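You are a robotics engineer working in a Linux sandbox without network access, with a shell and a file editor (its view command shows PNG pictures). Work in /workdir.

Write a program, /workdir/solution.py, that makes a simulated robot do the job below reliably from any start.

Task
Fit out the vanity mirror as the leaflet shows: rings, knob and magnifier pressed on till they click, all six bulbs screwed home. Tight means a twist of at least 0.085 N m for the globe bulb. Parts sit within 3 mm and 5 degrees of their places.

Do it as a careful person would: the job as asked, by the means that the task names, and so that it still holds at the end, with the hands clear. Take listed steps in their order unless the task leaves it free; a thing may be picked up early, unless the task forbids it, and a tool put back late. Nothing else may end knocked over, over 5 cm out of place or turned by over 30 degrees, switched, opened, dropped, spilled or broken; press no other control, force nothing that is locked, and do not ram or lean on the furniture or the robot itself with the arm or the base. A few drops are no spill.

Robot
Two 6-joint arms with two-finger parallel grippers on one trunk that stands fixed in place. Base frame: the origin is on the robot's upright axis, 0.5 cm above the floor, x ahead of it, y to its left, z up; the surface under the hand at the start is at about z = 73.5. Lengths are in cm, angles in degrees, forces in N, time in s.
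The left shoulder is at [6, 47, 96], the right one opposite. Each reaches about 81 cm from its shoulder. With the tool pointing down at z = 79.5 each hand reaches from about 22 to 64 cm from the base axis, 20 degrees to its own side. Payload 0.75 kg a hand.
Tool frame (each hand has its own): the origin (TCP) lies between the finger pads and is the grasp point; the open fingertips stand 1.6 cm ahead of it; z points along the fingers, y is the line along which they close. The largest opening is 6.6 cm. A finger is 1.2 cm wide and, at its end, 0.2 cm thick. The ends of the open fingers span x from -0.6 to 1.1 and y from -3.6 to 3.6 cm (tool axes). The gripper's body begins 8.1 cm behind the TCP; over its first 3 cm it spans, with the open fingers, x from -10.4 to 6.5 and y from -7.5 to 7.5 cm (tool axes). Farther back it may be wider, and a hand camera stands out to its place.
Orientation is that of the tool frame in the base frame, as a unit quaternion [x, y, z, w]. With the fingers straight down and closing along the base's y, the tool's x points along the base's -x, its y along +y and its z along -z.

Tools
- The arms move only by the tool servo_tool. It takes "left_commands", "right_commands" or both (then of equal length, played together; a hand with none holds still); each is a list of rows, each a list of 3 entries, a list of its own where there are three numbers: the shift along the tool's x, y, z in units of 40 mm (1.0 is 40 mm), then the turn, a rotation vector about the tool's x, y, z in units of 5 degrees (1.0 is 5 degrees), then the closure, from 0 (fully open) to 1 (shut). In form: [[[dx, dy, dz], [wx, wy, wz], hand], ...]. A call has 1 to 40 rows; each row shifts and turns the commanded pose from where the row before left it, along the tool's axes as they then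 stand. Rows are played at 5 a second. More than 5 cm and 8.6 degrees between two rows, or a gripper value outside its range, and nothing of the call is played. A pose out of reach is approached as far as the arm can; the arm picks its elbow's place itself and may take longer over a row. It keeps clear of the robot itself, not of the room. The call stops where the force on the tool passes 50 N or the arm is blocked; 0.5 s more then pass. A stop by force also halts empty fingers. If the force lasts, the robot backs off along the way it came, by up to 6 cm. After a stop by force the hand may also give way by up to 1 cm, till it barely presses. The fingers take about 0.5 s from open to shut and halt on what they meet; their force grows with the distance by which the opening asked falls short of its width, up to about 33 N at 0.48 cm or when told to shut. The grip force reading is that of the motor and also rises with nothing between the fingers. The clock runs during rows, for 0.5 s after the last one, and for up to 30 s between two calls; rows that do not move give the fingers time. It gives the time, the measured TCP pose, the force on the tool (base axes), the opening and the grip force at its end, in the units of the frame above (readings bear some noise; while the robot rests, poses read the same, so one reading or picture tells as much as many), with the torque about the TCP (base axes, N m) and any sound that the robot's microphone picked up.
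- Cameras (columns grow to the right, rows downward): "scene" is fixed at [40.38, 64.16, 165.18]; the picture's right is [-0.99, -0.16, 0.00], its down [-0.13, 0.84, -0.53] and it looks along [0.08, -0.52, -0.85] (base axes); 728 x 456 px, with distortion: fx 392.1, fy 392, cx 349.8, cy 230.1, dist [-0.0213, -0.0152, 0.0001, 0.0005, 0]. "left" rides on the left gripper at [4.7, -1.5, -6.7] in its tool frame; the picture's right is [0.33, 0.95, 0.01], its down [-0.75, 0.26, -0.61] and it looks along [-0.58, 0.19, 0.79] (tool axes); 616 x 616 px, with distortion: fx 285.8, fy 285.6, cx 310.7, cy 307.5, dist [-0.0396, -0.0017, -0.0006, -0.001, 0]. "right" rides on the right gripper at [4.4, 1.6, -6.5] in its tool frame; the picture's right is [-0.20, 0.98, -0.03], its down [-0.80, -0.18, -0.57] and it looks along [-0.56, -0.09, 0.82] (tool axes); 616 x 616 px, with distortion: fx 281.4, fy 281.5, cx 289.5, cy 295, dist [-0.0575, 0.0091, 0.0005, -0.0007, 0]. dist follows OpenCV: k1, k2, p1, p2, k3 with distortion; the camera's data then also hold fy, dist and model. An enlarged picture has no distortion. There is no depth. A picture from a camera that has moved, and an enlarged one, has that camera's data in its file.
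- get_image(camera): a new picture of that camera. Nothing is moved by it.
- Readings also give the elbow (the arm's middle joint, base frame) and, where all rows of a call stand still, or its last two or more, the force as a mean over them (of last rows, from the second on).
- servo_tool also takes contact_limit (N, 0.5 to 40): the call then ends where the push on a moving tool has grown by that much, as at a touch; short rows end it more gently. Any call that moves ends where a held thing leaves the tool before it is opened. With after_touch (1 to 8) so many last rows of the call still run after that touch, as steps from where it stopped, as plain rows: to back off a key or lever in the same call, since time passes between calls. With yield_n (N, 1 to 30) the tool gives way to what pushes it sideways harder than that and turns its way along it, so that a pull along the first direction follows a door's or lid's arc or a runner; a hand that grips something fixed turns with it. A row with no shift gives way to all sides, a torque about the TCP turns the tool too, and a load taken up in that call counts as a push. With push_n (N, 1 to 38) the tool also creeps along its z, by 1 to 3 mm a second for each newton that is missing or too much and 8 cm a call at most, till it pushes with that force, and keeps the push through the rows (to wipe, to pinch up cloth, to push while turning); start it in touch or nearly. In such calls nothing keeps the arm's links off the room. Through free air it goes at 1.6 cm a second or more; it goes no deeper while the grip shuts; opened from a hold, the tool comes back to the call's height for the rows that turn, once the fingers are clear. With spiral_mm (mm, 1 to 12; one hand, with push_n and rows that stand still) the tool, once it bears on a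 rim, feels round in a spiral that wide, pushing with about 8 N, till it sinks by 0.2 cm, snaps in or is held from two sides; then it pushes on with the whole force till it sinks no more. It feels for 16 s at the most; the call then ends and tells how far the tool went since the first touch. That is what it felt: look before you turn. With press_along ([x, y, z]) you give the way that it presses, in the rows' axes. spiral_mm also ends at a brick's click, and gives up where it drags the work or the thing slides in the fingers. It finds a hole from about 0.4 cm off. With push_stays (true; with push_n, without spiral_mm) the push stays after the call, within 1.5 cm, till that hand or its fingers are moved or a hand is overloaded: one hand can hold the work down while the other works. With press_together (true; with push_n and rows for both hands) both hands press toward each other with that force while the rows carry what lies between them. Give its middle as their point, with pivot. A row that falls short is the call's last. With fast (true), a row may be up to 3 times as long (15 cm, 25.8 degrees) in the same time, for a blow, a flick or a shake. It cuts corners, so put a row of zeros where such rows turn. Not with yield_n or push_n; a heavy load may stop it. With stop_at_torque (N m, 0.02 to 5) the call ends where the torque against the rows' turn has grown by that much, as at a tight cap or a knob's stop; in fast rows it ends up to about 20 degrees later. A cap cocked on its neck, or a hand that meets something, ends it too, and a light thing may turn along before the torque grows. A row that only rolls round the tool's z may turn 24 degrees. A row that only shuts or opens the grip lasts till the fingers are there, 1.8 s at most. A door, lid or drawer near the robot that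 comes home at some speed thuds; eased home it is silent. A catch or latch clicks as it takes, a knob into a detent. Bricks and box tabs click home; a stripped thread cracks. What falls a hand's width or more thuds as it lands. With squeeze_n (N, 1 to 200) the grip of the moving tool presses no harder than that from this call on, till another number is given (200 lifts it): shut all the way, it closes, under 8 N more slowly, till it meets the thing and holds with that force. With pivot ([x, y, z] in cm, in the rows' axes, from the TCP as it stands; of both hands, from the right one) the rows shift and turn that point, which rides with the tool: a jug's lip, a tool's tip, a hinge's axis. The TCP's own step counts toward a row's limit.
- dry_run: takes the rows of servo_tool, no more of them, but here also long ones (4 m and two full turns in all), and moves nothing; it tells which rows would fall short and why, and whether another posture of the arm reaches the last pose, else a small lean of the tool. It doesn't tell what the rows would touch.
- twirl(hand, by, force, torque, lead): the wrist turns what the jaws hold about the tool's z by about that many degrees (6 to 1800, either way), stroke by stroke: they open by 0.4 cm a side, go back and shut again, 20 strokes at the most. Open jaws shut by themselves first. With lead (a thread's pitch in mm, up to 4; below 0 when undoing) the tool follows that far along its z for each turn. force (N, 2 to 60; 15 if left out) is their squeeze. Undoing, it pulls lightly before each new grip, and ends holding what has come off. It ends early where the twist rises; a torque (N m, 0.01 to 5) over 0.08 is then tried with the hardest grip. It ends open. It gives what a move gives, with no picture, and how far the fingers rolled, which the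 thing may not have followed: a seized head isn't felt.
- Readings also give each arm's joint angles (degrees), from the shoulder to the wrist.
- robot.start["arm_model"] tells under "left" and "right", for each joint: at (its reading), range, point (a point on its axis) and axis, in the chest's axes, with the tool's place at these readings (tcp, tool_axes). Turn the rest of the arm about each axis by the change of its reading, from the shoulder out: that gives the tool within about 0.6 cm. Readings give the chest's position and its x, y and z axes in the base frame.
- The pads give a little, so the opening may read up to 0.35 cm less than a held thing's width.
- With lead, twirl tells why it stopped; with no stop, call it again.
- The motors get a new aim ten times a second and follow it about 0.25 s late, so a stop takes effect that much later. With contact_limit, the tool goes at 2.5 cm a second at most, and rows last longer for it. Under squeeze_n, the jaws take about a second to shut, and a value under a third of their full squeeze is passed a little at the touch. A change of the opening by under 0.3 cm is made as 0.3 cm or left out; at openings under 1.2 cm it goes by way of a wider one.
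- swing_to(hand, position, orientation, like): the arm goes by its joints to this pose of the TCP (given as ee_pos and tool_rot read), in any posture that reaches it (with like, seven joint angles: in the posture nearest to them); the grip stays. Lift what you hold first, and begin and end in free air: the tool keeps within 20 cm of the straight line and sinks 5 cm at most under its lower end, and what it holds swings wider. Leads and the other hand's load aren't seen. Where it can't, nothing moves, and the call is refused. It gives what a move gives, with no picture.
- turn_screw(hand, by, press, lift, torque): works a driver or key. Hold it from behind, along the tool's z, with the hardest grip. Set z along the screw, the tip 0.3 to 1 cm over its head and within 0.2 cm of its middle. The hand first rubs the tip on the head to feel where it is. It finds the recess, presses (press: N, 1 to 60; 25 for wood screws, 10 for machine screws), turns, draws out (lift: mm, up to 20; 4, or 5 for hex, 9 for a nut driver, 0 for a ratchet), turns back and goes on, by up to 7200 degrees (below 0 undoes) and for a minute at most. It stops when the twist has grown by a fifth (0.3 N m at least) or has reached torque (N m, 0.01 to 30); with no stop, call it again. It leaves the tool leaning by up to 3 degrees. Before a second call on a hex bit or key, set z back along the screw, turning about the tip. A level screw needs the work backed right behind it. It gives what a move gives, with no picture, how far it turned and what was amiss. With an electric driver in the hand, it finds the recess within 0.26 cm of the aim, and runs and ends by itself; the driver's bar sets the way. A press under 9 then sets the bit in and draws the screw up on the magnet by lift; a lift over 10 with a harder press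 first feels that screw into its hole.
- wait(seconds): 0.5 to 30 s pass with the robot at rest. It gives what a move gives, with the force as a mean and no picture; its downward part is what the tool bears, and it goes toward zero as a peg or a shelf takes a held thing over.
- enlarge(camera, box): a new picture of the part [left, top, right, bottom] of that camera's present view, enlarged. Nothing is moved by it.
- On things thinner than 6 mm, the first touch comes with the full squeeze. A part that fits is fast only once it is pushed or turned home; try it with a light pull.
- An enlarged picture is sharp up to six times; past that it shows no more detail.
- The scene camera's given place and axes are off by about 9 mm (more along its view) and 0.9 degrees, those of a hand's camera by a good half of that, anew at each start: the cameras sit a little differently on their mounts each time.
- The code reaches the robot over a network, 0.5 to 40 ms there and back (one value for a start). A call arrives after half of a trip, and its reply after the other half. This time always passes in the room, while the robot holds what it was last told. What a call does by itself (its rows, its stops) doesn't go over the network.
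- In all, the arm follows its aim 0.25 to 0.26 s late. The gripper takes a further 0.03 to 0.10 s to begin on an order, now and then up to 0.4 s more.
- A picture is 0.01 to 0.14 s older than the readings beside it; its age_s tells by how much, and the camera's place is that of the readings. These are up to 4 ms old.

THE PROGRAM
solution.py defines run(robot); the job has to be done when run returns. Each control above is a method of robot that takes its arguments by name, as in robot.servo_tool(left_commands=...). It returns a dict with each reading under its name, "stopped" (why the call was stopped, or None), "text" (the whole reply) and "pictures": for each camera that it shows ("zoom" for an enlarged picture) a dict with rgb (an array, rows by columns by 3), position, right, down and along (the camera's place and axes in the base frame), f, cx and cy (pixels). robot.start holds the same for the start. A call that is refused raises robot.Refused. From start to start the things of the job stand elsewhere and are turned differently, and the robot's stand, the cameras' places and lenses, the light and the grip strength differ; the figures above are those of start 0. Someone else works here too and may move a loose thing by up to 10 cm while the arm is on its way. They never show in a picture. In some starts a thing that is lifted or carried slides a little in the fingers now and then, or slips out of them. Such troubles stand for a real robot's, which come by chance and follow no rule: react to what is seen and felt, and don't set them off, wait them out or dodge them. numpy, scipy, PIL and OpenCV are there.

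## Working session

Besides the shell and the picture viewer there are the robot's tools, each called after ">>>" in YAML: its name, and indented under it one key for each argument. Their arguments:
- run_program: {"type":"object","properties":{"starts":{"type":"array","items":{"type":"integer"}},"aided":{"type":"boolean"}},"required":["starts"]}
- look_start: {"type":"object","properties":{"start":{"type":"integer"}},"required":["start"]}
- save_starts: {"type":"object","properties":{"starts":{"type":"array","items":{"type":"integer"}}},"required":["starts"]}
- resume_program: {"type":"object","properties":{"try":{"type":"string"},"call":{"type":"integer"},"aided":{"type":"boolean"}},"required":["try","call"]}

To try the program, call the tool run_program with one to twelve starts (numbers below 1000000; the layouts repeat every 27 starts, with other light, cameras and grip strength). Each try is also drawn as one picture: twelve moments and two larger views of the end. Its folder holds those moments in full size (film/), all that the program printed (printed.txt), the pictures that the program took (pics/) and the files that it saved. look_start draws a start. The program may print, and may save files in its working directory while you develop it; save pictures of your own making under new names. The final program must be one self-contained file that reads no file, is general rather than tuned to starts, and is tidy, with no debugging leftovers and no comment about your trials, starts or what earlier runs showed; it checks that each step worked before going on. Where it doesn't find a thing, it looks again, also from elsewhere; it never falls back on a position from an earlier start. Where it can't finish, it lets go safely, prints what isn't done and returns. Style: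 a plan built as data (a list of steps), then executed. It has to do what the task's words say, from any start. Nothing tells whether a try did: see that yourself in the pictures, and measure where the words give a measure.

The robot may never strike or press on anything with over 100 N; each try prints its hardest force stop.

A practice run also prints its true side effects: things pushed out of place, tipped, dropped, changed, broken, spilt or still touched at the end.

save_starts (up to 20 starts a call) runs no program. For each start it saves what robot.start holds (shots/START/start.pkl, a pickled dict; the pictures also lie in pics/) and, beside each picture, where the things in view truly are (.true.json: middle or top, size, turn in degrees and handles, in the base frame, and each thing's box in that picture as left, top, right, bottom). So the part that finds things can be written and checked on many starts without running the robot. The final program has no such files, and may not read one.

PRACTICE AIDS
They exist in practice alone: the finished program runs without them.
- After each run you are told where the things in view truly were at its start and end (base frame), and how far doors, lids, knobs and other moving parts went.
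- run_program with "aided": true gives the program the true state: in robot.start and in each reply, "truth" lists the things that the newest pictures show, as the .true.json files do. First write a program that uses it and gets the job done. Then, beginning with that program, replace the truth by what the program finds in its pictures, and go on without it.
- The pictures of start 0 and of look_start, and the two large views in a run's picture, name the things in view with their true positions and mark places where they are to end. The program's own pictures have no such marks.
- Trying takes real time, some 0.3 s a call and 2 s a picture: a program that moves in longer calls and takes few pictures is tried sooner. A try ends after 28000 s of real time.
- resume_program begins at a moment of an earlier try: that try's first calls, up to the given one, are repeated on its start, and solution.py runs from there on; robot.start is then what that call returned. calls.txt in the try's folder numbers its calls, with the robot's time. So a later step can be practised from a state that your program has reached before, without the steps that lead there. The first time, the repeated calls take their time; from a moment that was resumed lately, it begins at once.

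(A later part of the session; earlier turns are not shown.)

```bash
cd /workdir; ls src exp tmp | head -120; wc -l src/*.py; ls runs | tail -30
```

```text
exp:
dev.py
e1.py
e10.py
e11.py
e12.py
e13.py
e14.py
e15.py
e16.py
e17.py
e18.py
e19.py
e2.py
e3.py
e4.py
e5.py
e6.py
e7.py
e8.py
e9.py
empty.py
help.py
lib0.py
vis0.py

src:
a_base.py
b_vision.py
c_shapes.py
d_calibration.py
e_arm.py
f_search.py
g_bench.py
h_routes.py
i_fitter.py
j_run.py

tmp:
an.py
b1.py
c1.py
c10.py
c11.py
c2.py
c3.py
c4.py
c5.py
c6.py
c7.py
c8.py
c9.py
cl.py
d1.py
d2.py
d3.py
d4.py
d5.py
d6.py
d7.py
e1.py
ed.py
f1.py
fs.py
g1.py
g2.pkl
g2.py
g3.py
je.pkl
je.py
je2.py
je3.py
je4.py
jl.py
jm.py
k1.pkl
k1.py
k2.py
k3.py
kin0.py
lib.py
lo.py
lo2.py
loadcases.pkl
lp.py
m0.png
m1.png
m2.png
map.py
ml.py
ml2.py
montage.py
o.txt
o1.txt
o2.txt
off.py
p1.py
p2.py
p3.py
pg.py
po.py
po2.py
po3.pkl
po3.py
r1.py
r2.py
r3.py
r4.py
rl.py
s1.py
s2.py
s3.py
sp.py
t1.py
tr.py
tr_270.txt
tr_271.txt
tr_272.txt
tr_274.txt
tr_291.txt
  172 src/a_base.py
  220 src/b_vision.py
  148 src/c_shapes.py
   84 src/d_calibration.py
  238 src/e_arm.py
  239 src/f_search.py
  352 src/g_bench.py
  175 src/h_routes.py
  407 src/i_fitter.py
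   31 src/j_run.py
 2066 total
035_start285
035_start291
035_start292
035_start293
036_start270
037_start304
037_start306
037_start307
037_start308
037_start309
037_start310
037_start311
037_start313
037_start314
037_start315
037_start316
037_start317
038_start304
038_start324
038_start325
038_start327
038_start332
038_start335
038_start339
038_start345
038_start346
038_start348
038_start349
038_start350
039_start345
```

```bash
cd /workdir; cat src/i_fitter.py src/j_run.py
```

```text
# ---------------------------------------------------------------- fitting the parts

PRESSING_OPENINGS = {KNOB: 1.2, MAGNIFIER: 2.0, RING: 2.8}
GLOBE_ON_AXIS, SINKING = np.array([0.12, 0.0, 0.1]), THREAD_PITCH / 360.0
RUNNING_SQUEEZE, TIGHTENING_SQUEEZE, TWIST_WANTED = 4.5, 12, 0.17


def swivelled(view, load, tool):
    """The few poses that match the view best, of all into which a part can turn and slide between the pads."""
    kind, own = load.kind, load.pose
    if kind is BULB:
        globe = best_shift(view, globe_contours, tool @ own, tool.R.T[::2], 1.0)
        globe = fit_pose(view, globe_contours, tool @ own, spread([0.2] * 3, [0.1] * 3), start=globe).pose
        marks = range(-30, 31, 5)
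        poses = [globe @ Pose(turn(by), np.zeros(3)) for by in np.transpose(combinations(marks, marks, (0,)))]
    else:
        middle, square = Z * kind.height / 2.0, turn_between(own.R[:, 2], own.R[:, 2] * [1, 0, 1]) @ own.R
        poses = [tool @ anchored(turn(Y * by) @ square, middle, own(middle) * [1, 0, 1]) for by in range(-48, 49, 6)]
        poses = [best_shift(view, kind.raised_contours, pose, tool.R.T[::2], 1.2) for pose in poses]
    counts = np.array([len(gather(view, pose, kind.raised_contours(view, pose))[0]) for pose in poses])
    merits = [contrast(view, kind.raised_contours, pose, np.zeros((1, 3)), 4.0)[0] for pose in poses]
    return [poses[k] for k in np.argsort(merits * ramp(counts, 0.0, 0.7 * counts.max()))[-10:]]


def strokes(angle, span):
    """Rolls, back and on, that together turn by this angle and stay within the span."""
    count = math.ceil(angle / (span[1] - span[0]))
    stroke = angle / count
    return [(np.clip(-0.5 * stroke, span[0], span[1] - stroke), stroke)] + [(-stroke, stroke)] * (count - 1)


class Fitter(Bench):
    """The moves by which parts are brought to the mirror and made fast."""

    # ------------------------------------------------------------ getting about

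    def travel(self, arm, goal):
        """Brings the tool down to a pose, by the shortest of some ways that clears everything."""
        body = [finger_points(arm.opening), GRIPPER_BODY] + (arm.load.outside() if arm.load else [])
        body, terrain, ways = np.concatenate(body), self.terrain(), []
        for level in (8.0, 12.0, 17.0, 23.0):
            start, end = (arm.raised(pose, max(self.table + level - pose.p[2], 0.0)) for pose in (arm.pose, goal))
            first, last = arm.joints(start), arm.joints(end)
            for stops in ([first, last], [first, HOME + WAIST * first[0], HOME + WAIST * last[0], last]):
                path = [q for ends in zip(stops, stops[1:]) for q in arm.arc(*ends)]
                hazard = terrain.hazard(np.array([self.calibration.tool(arm.hand, q)(body) for q in path]))
                ways.append((hazard + 0.02 * (len(path) + level), start, path))
        _, start, path = min(ways, key=lambda way: way[0])
        if norm(start.p - arm.pose.p) > 0.3:
            arm.glide(start, 2.5)
        arm.move(path + path[-1:])
        arm.jump(arm.command)
        arm.glide(goal, 2.0)

    def go_home(self, arm):
        if not arm.at_home:
            self.travel(arm, self.calibration.tool(arm.hand, HOME))

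    def make_way_for(self, arm):
        self.go_home(next(other for other in self.arms if other is not arm))

    def come_over(self, arm, goal):
        """Comes to well above a pose on the mirror, and looks at the mirror from where the camera overlooks it."""
        back = -unit(flat(goal.R[:, 2])) * min(10.0 * math.tan(math.radians(max(lean_of(goal) - 15.0, 0.0))), 7.0)
        lookouts = [arm.raised(goal.shifted(share * back), 5.0) for share in (1.0, 0.5, 0.0)]
        self.make_way_for(arm)
        self.travel(arm, min(lookouts, key=lambda pose: np.isinf(arm.strain(pose)) or pose.p[2] < lookouts[-1].p[2] - 0.5))
        view = self.sight_mirror(arm)
        if norm(flat(arm.pose.p - goal.p)) > 1.0:
            arm.glide(arm.raised(goal, 4.0), 2.5)
        return view

    def sight_mirror(self, arm, insisting=True):
        """Looks at the mirror from where the arm stands and measures what it carries."""
        view = arm.look()
        found = self.follow_mirror(view, arm.carried())
        if arm.load:
            self.measure_load(arm, view)
        if insisting and not found and self.blindness(arm, arm.pose) < 1.0:
            raise Trouble("the mirror is not where it was")
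        return view

    # ------------------------------------------------------------ picking up and laying down

    def locate(self, arm, part):
        """The pose of a loose part, seen from just above it. Where it was missed before and the look over the
        table has found it again, a faint outline will do."""
        view, kind = arm.look(), part.kind
        if self.faces_mirror(view):
            self.follow_mirror(view)
        view.place()
        shape = globe_contours if kind is BULB else kind.contours
        confirmed = self.misses_at(kind, part.pose.p) > 0
        start = best_shift(view, shape, part.pose, [X, Y], 0.5 if confirmed else 2.0)
        start = best_shift(view, shape, start, [X, Y], 0.4)
        fit = fit_pose(view, shape, start, spread(0.4, 0.4, 0.3 if kind is BULB else 0.08, [0.3] * 3), (8, 6, 4, 3, 2))
        clear = fit.support > 0.45 and contrast(view, shape, fit.pose, np.zeros((1, 3)))[0] > kind.distinctness + 0.05
        if not clear and not confirmed:
            self.missed.append(copy.copy(part))
            raise Trouble(f"the {kind.name} is no longer where it was")
        if kind is not BULB:
            return upright([*fit.pose.p[:2], max(fit.pose.p[2], self.support_under(fit.pose.p) - 0.2)])
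        pose = self.lie_of_bulb([view], fit.pose.p, part.pose)
        return fit_pose(view, bulb_contours, pose, spread([0.1] * 3, [5.0] * 3), (10, 8, 6, 4, 3)).pose

    def pick(self, move):
        """Lifts the part and tells whether it did; it doesn't if the part lies too differently for this hold."""
        arm, part, kind = move.arm, move.part, move.part.kind
        before, grasp = part.pose, part.pose @ move.hold
        self.make_way_for(arm)
        arm.grip(FULL_OPENING)
        self.travel(arm, hovering(grasp))
        part.pose = self.locate(arm, part)
        grasp = Pose(turn_between(before.R[:, 2], part.pose.R[:, 2]) @ before.R, part.pose.p) @ move.hold
        change = max(norm(part.pose.p - before.p) / 0.7, angle_between(part.pose.R[:, 2], before.R[:, 2]) / 12.0)
        usable = np.isfinite(efforts(arm, grasp[None], kind.opening, self.terrain(without=part))[0])
        if change > (1.0 if usable else 0.25):
            return False
        arm.grip(kind.opening)
        arm.follow(arm.line(grasp, 1.0), free=False)
        arm.grip(0.0, kind.squeeze)
        if not kind.fills(arm.opening):
            arm.grip(kind.opening)
            self.missed.append(copy.copy(part))
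            raise Trouble(f"the fingers missed the {kind.name}")
        self.loose.remove(part)
        held = arm.pose.inverse() @ part.pose
        arm.load = Part(kind, Pose(held.R, held.p * [1.0, 0.0, 1.0]))
        arm.rise(6.0)
        self.measure_load(arm, arm.look())
        return True

    def measure_load(self, arm, view):
        """Finds how the part sits in the fingers; it may have slid."""
        kind, expected, tool = arm.load.kind, arm.carried().pose, arm.pose
        if not kind.fills(arm.opening):
            arm.load = None
            raise Trouble(f"the {kind.name} has left the fingers")
        view.place()
        axes = np.kron(np.eye(2), tool.R)
        doubt = axes @ spread(0.15, 0.08, 0.15, [4.0] * 3 if kind is BULB else [0.7, 2.5, 0.7]) @ axes.T
        fit = fit_pose(view, kind.raised_contours, expected, doubt, (8, 5, 3, 2, 2))
        if fit.support < 0.72:
            fits = [fit_pose(view, kind.raised_contours, start, 4.0 * doubt, (8, 5, 3, 2, 2)) for start in swivelled(view, arm.load, tool)]
            fit = max([fit] + [other for other in fits if other.support > max(fit.support + 0.12, 0.7)
                               and other.matches > fit.matches], key=lambda other: other.support)
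        if fit.support > 0.5:
            arm.load.pose = tool.inverse() @ fit.pose

    def lay_down(self, arm, pose):
        kind, goal, height = arm.load.kind, pose @ arm.load.pose.inverse(), pose.p[2] - self.support_under(pose.p)
        self.travel(arm, arm.raised(goal, 4.0))
        view = arm.look()
        if self.faces_mirror(view):
            self.follow_mirror(view, arm.carried())
        self.measure_load(arm, view)
        rotation = turn_between(goal.R @ arm.load.pose.R[:, 2], pose.R[:, 2]) @ goal.R
        place = np.r_[pose.p[:2], self.support_under(pose.p) + height]
        arm.follow(arm.line(anchored(rotation, arm.load.pose.p, place - 0.15 * Z), 1.0), free=False)
        self.loose.append(Part(kind, Pose(pose.R, np.r_[arm.carried().pose.p[:2], place[2]])))
        self.release(arm, kind)

    def release(self, arm, kind):
        position = arm.pose.p
        arm.grip(kind.opening)
        arm.load = None
        arm.centre(position)
        arm.follow(arm.line(hovering(arm.pose), 1.5), free=False)
        self.calibration.loosen_mirror(0.1, 0.3)

    # ------------------------------------------------------------ putting on

    def put_on(self, arm, step):
        """Slides the carried part onto its peg or socket and lets go. Where it lands on the rim it is felt into
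        place, unless it is so far off that it would tip in the fingers; then it is set down anew."""
        kind, step.askew = step.kind, False
        planned, allowance = Router(self, step).seating_rotation(arm), np.zeros(3)

        def over(height):
            rotation = turn_between(planned @ arm.load.pose.R[:, 2], Z) @ planned
            return anchored(rotation, arm.load.pose.p, self.mirror(step.seat) + allowance + Z * height)

        def offset():
            return arm.carried().pose.p - self.mirror(step.seat)

        for near_enough in np.linspace(0.09, 0.22, 9):
            if angle_between(planned @ arm.load.pose.R[:, 2], Z) > 4.0:
                planned = Router(self, step).seating_rotation(arm)
            self.come_over(arm, over(kind.entering + 2.0))
            arm.glide(over(kind.entering + 2.0))
            self.sight_mirror(arm)
            arm.follow(arm.line(over(kind.entering - 0.5), 1.0), free=False)
            for _ in range(2 * (kind is BULB)):
                if kind.entering - 0.35 < offset()[2] < kind.entering:
                    arm.follow(arm.line(over(kind.entering - 0.5), 1.0), free=False)
            if offset()[2] < kind.entering - 0.28:
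                arm.follow(arm.line(over(kind.resting - 0.2), 0.5), free=False)
            begun = offset()[2] < kind.entering + (0.3 if norm(offset()[:2]) < near_enough else -0.28)
            allowance = np.clip(allowance - 0.45 * flat(offset()), -0.2, 0.2)
            if kind is not BULB and begun and offset()[2] > kind.resting + 0.25:
                arm.feel_round()
                self.calibration.loosen_mirror(0.1, 0.3)
            self.calibration.loosen_mirror(0.05, 0.15)
            if offset()[2] < kind.resting + 0.5:
                self.sight_mirror(arm, insisting=False)
            step.placed = self.clicked or offset()[2] < kind.resting + 0.35 and norm(offset()[:2]) < 0.4
            if step.placed:
                return self.release(arm, kind)
            arm.back_off(kind.entering + 4.5 - offset()[2])
            self.sight_mirror(arm, insisting=False)
        raise Trouble(f"the {kind.name} does not go on")

    def bring(self, step):
        """Brings a part to the step's seat, laying it down between if one hold doesn't get it there."""
        for _ in range(10):
            move = Router(self, step).best_move()
            if self.pick(move):
                if move.relay is None:
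                    return self.put_on(move.arm, step)
                self.lay_down(move.arm, move.relay)
        raise Trouble(f"no {step.kind.name} could be brought to its place")

    # ------------------------------------------------------------ making fast

    def press(self, step):
        """Presses a part down with the fingertips, harder and harder, till it clicks."""
        opening, rise = PRESSING_OPENINGS[step.kind], Z * (step.kind.resting + step.kind.height)
        towards, leans = combinations(YAWS, LEANS)
        tips = TIP_CORNERS[1] - 0.52 * X * (leans[:, None] == 0.0)
        tools, terrain = anchored(leaning(rise, towards, leans).R, tips, self.mirror(step.seat) + rise), self.terrain()
        costs = np.array([efforts(arm, tools.shifted(0.8 * Z), opening, terrain) + arm.at_home
                          + self.blindness(arm, tools.shifted(3.0 * Z)) for arm in self.arms])
        if not np.isfinite(costs).any():
            raise Trouble(f"the {step.kind.name} is out of reach")
        which, k = np.unravel_index(costs.argmin(), costs.shape)
        arm = self.arms[which]

        def over(height):
            return anchored(tools.R[k], tips[k], self.mirror(step.seat) + rise + Z * height)

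        view = self.come_over(arm, over(2.0))
        seated = self.mirror @ upright(step.seat + Z * step.kind.resting)
        step.askew = fit_pose(view, step.kind.raised_contours, seated, spread([0.1] * 3, [1.0] * 3), (4, 3, 2, 2)).support < 0.48
        if step.askew:
            raise Trouble(f"the {step.kind.name} sits askew")
        arm.grip(opening)
        for near_enough in (0.3, 0.3, 0.4, np.inf):
            path = arm.line(over(-0.15), 1.0)
            arm.follow(path + path[-1:] * 2, free=False)
            if norm(flat(arm.pose(tips[k]) - seated.p)) < near_enough:
                break
            arm.back_off(4.0)
        touching, unloaded = arm.command, arm.force
        for force in range(6, 48, 4):
            if self.clicked or arm.stopped or arm.force[2] > 42.0:
                break
            lacking = np.clip(force * Z - (arm.force - unloaded), -6.0, 6.0)
            arm.send([arm.command + arm.bear_down(arm.pose(tips[k]), -lacking)] * 4)
        arm.send([0.5 * (touching + arm.command), touching])
        arm.back_off(3.0)
        self.calibration.loosen_mirror(0.15, 0.5)
        if not self.clicked:
            raise Trouble(f"the {step.kind.name} did not click")

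    def screwing_pose(self, step):
        """The arm and tool rotation for turning a bulb, how far the tool can roll to each side, and how widely
        the fingers can open meanwhile."""
        others = [other for other in self.plan if other is not step]
        terrain, rolls, choices = self.terrain(plan=others), np.arange(-168.0, 169.0, 6.0), []
        globe, middle = self.mirror(step.seat) + Z * SCREWED_HOME, len(rolls) // 2
        for arm in self.arms:
            towards, leans = combinations(outward(arm.hand, globe) + np.arange(-45, 46, 15), (0, 8, *range(15, 51, 5)))
            tools = anchored(leaning(globe, towards[:, None], leans[:, None], rolls).R, GLOBE_ON_AXIS, globe)
            costs = efforts(arm, tools, BULB.opening, terrain)
            costs[(np.abs(tools.R[..., 2, 1]) > 0.27) | (costs > costs[:, middle, None] + 3.5)] = np.inf
            for k in np.flatnonzero(np.isfinite(costs[:, middle])):
                back, on = (np.argmax(np.isinf(np.r_[side, np.inf])) for side in (costs[k, middle::-1], costs[k, middle:]))
                span, stroke = (rolls[middle - back + 1], rolls[middle + on - 1]), tools[k, middle - back + 1:middle + on]
                if span[1] - span[0] >= 30.0:
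                    slowness = 150.0 / ((span[1] - span[0]) * math.cos(math.radians(leans[k])))
                    opening = max([BULB.opening] + [wide for wide in (5.7, 6.2) if terrain.cramp(stroke, wide).max() <= 2.0])
                    choices.append((costs[k, middle] + slowness + arm.at_home, arm, tools.R[k, middle], span, opening))
        if not choices:
            raise Trouble("the bulb is out of reach")
        return min(choices, key=lambda choice: choice[0])[1:]

    def bulb_height(self, arm, step, expected):
        view = self.sight_mirror(arm)
        globe = upright(self.mirror(step.seat) + Z * expected)
        start = best_shift(view, globe_contours, globe, [Z, np.zeros(3)], 0.8, 1.5)
        fit = fit_pose(view, globe_contours, start, spread(0.04, 0.04, 0.3, [0.1] * 3), (5, 3, 2, 2))
        if fit.support < 0.4:
            raise Trouble("the bulb is not in its socket")
        return fit.pose.p[2] - self.mirror.p[2]

    def screw(self, step):
        """Runs a bulb down with a light grip, looking between rounds how far it has sunk, and ends when it
        sinks no more and has taken the wanted twist."""
        arm, rotation, (low, high), opening = self.screwing_pose(step)
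        upright_share, squeeze = -rotation[2, 2], RUNNING_SQUEEZE
        spare = 120.0 + 220.0 * norm(flat(rotation[:, 2]))

        def at(height):
            return anchored(rotation, GLOBE_ON_AXIS, self.mirror(step.seat) + Z * height)

        self.come_over(arm, at(BULB.resting + 2.0))
        arm.grip(FULL_OPENING)
        arm.glide(hovering(at(BULB.resting)))
        height = self.bulb_height(arm, step, BULB.resting)
        for _ in range(9):
            left = max(height - SCREWED_HOME, 0.0) / SINKING
            ending = left < 140.0
            angle = left + spare if ending else min(left - 50.0, 660.0)
            span = (max(low, -30.0), min(high - 6.0, 24.0)) if ending else (low, high)
            grasp = at(height - 0.5 * min(angle, left) * SINKING)
            arm.grip(opening)
            arm.follow(arm.line(grasp, 1.0))
            rolled = upright_share * self.turn_bulb(arm, grasp.p, strokes(angle / upright_share, span), opening, squeeze)
            twist = upright_share * self.tighten(arm, TWIST_WANTED / upright_share) if ending else 0.0
            sinking = min(rolled, left) * SINKING
            self.wind_back(arm, grasp.p, SIDE[arm.hand] * (arm.joints(at(height)) - arm.q)[5], opening)
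            arm.follow(arm.line(hovering(at(BULB.resting)), 1.5), free=False)
            arm.jump(arm.command)
            arm.grip(FULL_OPENING)
            self.calibration.loosen_mirror(0.15, 0.6)
            before, height = height, self.bulb_height(arm, step, height - sinking)
            held_back = (angle if ending else rolled) * SINKING - (before - height)
            if held_back > 0.045 and height < SCREWED_HOME + 0.15 and twist >= 0.75 * TWIST_WANTED:
                return
            squeeze += 2.5 * (not ending and held_back > 0.6 * sinking)
        raise Trouble("the bulb does not get tight")

    @staticmethod
    def wind_back(arm, position, angle, opening):
        """Opens the fingers and rolls them round the globe without touching it."""
        arm.grip(opening, RUNNING_SQUEEZE)
        arm.centre(position)
        arm.roll(angle, opening, RUNNING_SQUEEZE)
        arm.centre(position)

    def turn_bulb(self, arm, position, rolls, opening, squeeze):
        """Plays the strokes, and tells how far the shut fingers rolled before the bulb stayed behind."""
        rolled = 0.0
        for back, on in rolls:
            self.wind_back(arm, position, back, opening)
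            if not arm.roll(on, 0.0, squeeze):
                break
            if arm.opening < 1.5 * GLOBE_RADIUS:
                raise Trouble("the fingers missed the bulb")
            rolled += on
        return rolled

    @staticmethod
    def tighten(arm, wanted):
        """Rolls on a little at a time with a firm grip, and tells the greatest torque that it met."""
        torque = 0.0
        for _ in range(5):
            arm.roll(2.0, 0.0, TIGHTENING_SQUEEZE)
            torque = max(torque, -arm.torque @ arm.pose.R[:, 2])
            if torque >= wanted:
                break
        return torque

    # ------------------------------------------------------------ the plan

    def recover(self):
        """Lays down what is still carried, takes the hands clear and looks over the table again."""
        self.setbacks += 1
        for arm in self.arms:
            arm.shunned += [] if arm.at_home else [arm.q]
        self.let_go()
        self.survey()

    def let_go(self):
        for arm in sorted(self.arms, key=lambda arm: arm.at_home):
            if arm.load and arm.load.kind.fills(arm.opening):
                self.lay_down(arm, Router(self, Step(arm.load.kind, np.zeros(3))).resting_place(arm))
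            arm.load = None
            arm.grip(arm.opening + 1.6)
            self.go_home(arm)
            arm.grip(FULL_OPENING)

    def make_plan(self):
        """The leaflet's steps in their order; of the sockets, those farthest from the bulbs' arm come first."""
        bulbs = [part.pose.p for part in self.loose if part.kind is BULB]
        hand = min(SIDE, key=lambda side: sum(radius(side, place) for place in bulbs))
        sockets = sorted(SOCKETS, key=lambda socket: -radius(hand, self.mirror(socket)))
        return ([Step(KNOB, THIN_PEG), Step(MAGNIFIER, THICK_PEG)]
                + [Step(RING, socket) for socket in sockets] + [Step(BULB, socket) for socket in sockets])

    def begin_afresh(self):
        self.setbacks = 0
        for arm in self.arms:
            arm.shunned, arm.clicked = [], False

    def carry_out(self, step):
        if any(arm.load for arm in self.arms):
            raise Trouble("a hand is still full")
        if not step.placed:
            self.bring(step)
        if step.kind is BULB:
            self.screw(step)
        elif not self.clicked:
            self.press(step)
        step.done = True


def attempt(action, robot):
    """Runs an action and tells whether it worked."""
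    try:
        action()
        return True
    except (Trouble, robot.Refused) as trouble:
        print(f"Setback: {trouble}")
        return False


def run(robot):
    fitter = Fitter(robot)
    if not any(attempt(fitter.get_to_know, robot) for _ in range(2)):
        print("Not done: nothing was fitted.")
        return
    fitter.plan = fitter.make_plan()
    for step in fitter.plan:
        if any(other.seat is step.seat and not other.done for other in fitter.plan[:fitter.plan.index(step)]):
            continue
        fitter.begin_afresh()
        for _ in range(7):
            if attempt(lambda: fitter.carry_out(step), robot):
                break
            attempt(fitter.recover, robot)
    for _ in range(3):
        if attempt(fitter.let_go, robot):
            break
    undone = [step.kind.name for step in fitter.plan if not step.done]
    print(f"Not done: {', '.join(undone)}." if undone else "The mirror is fitted out.")
```

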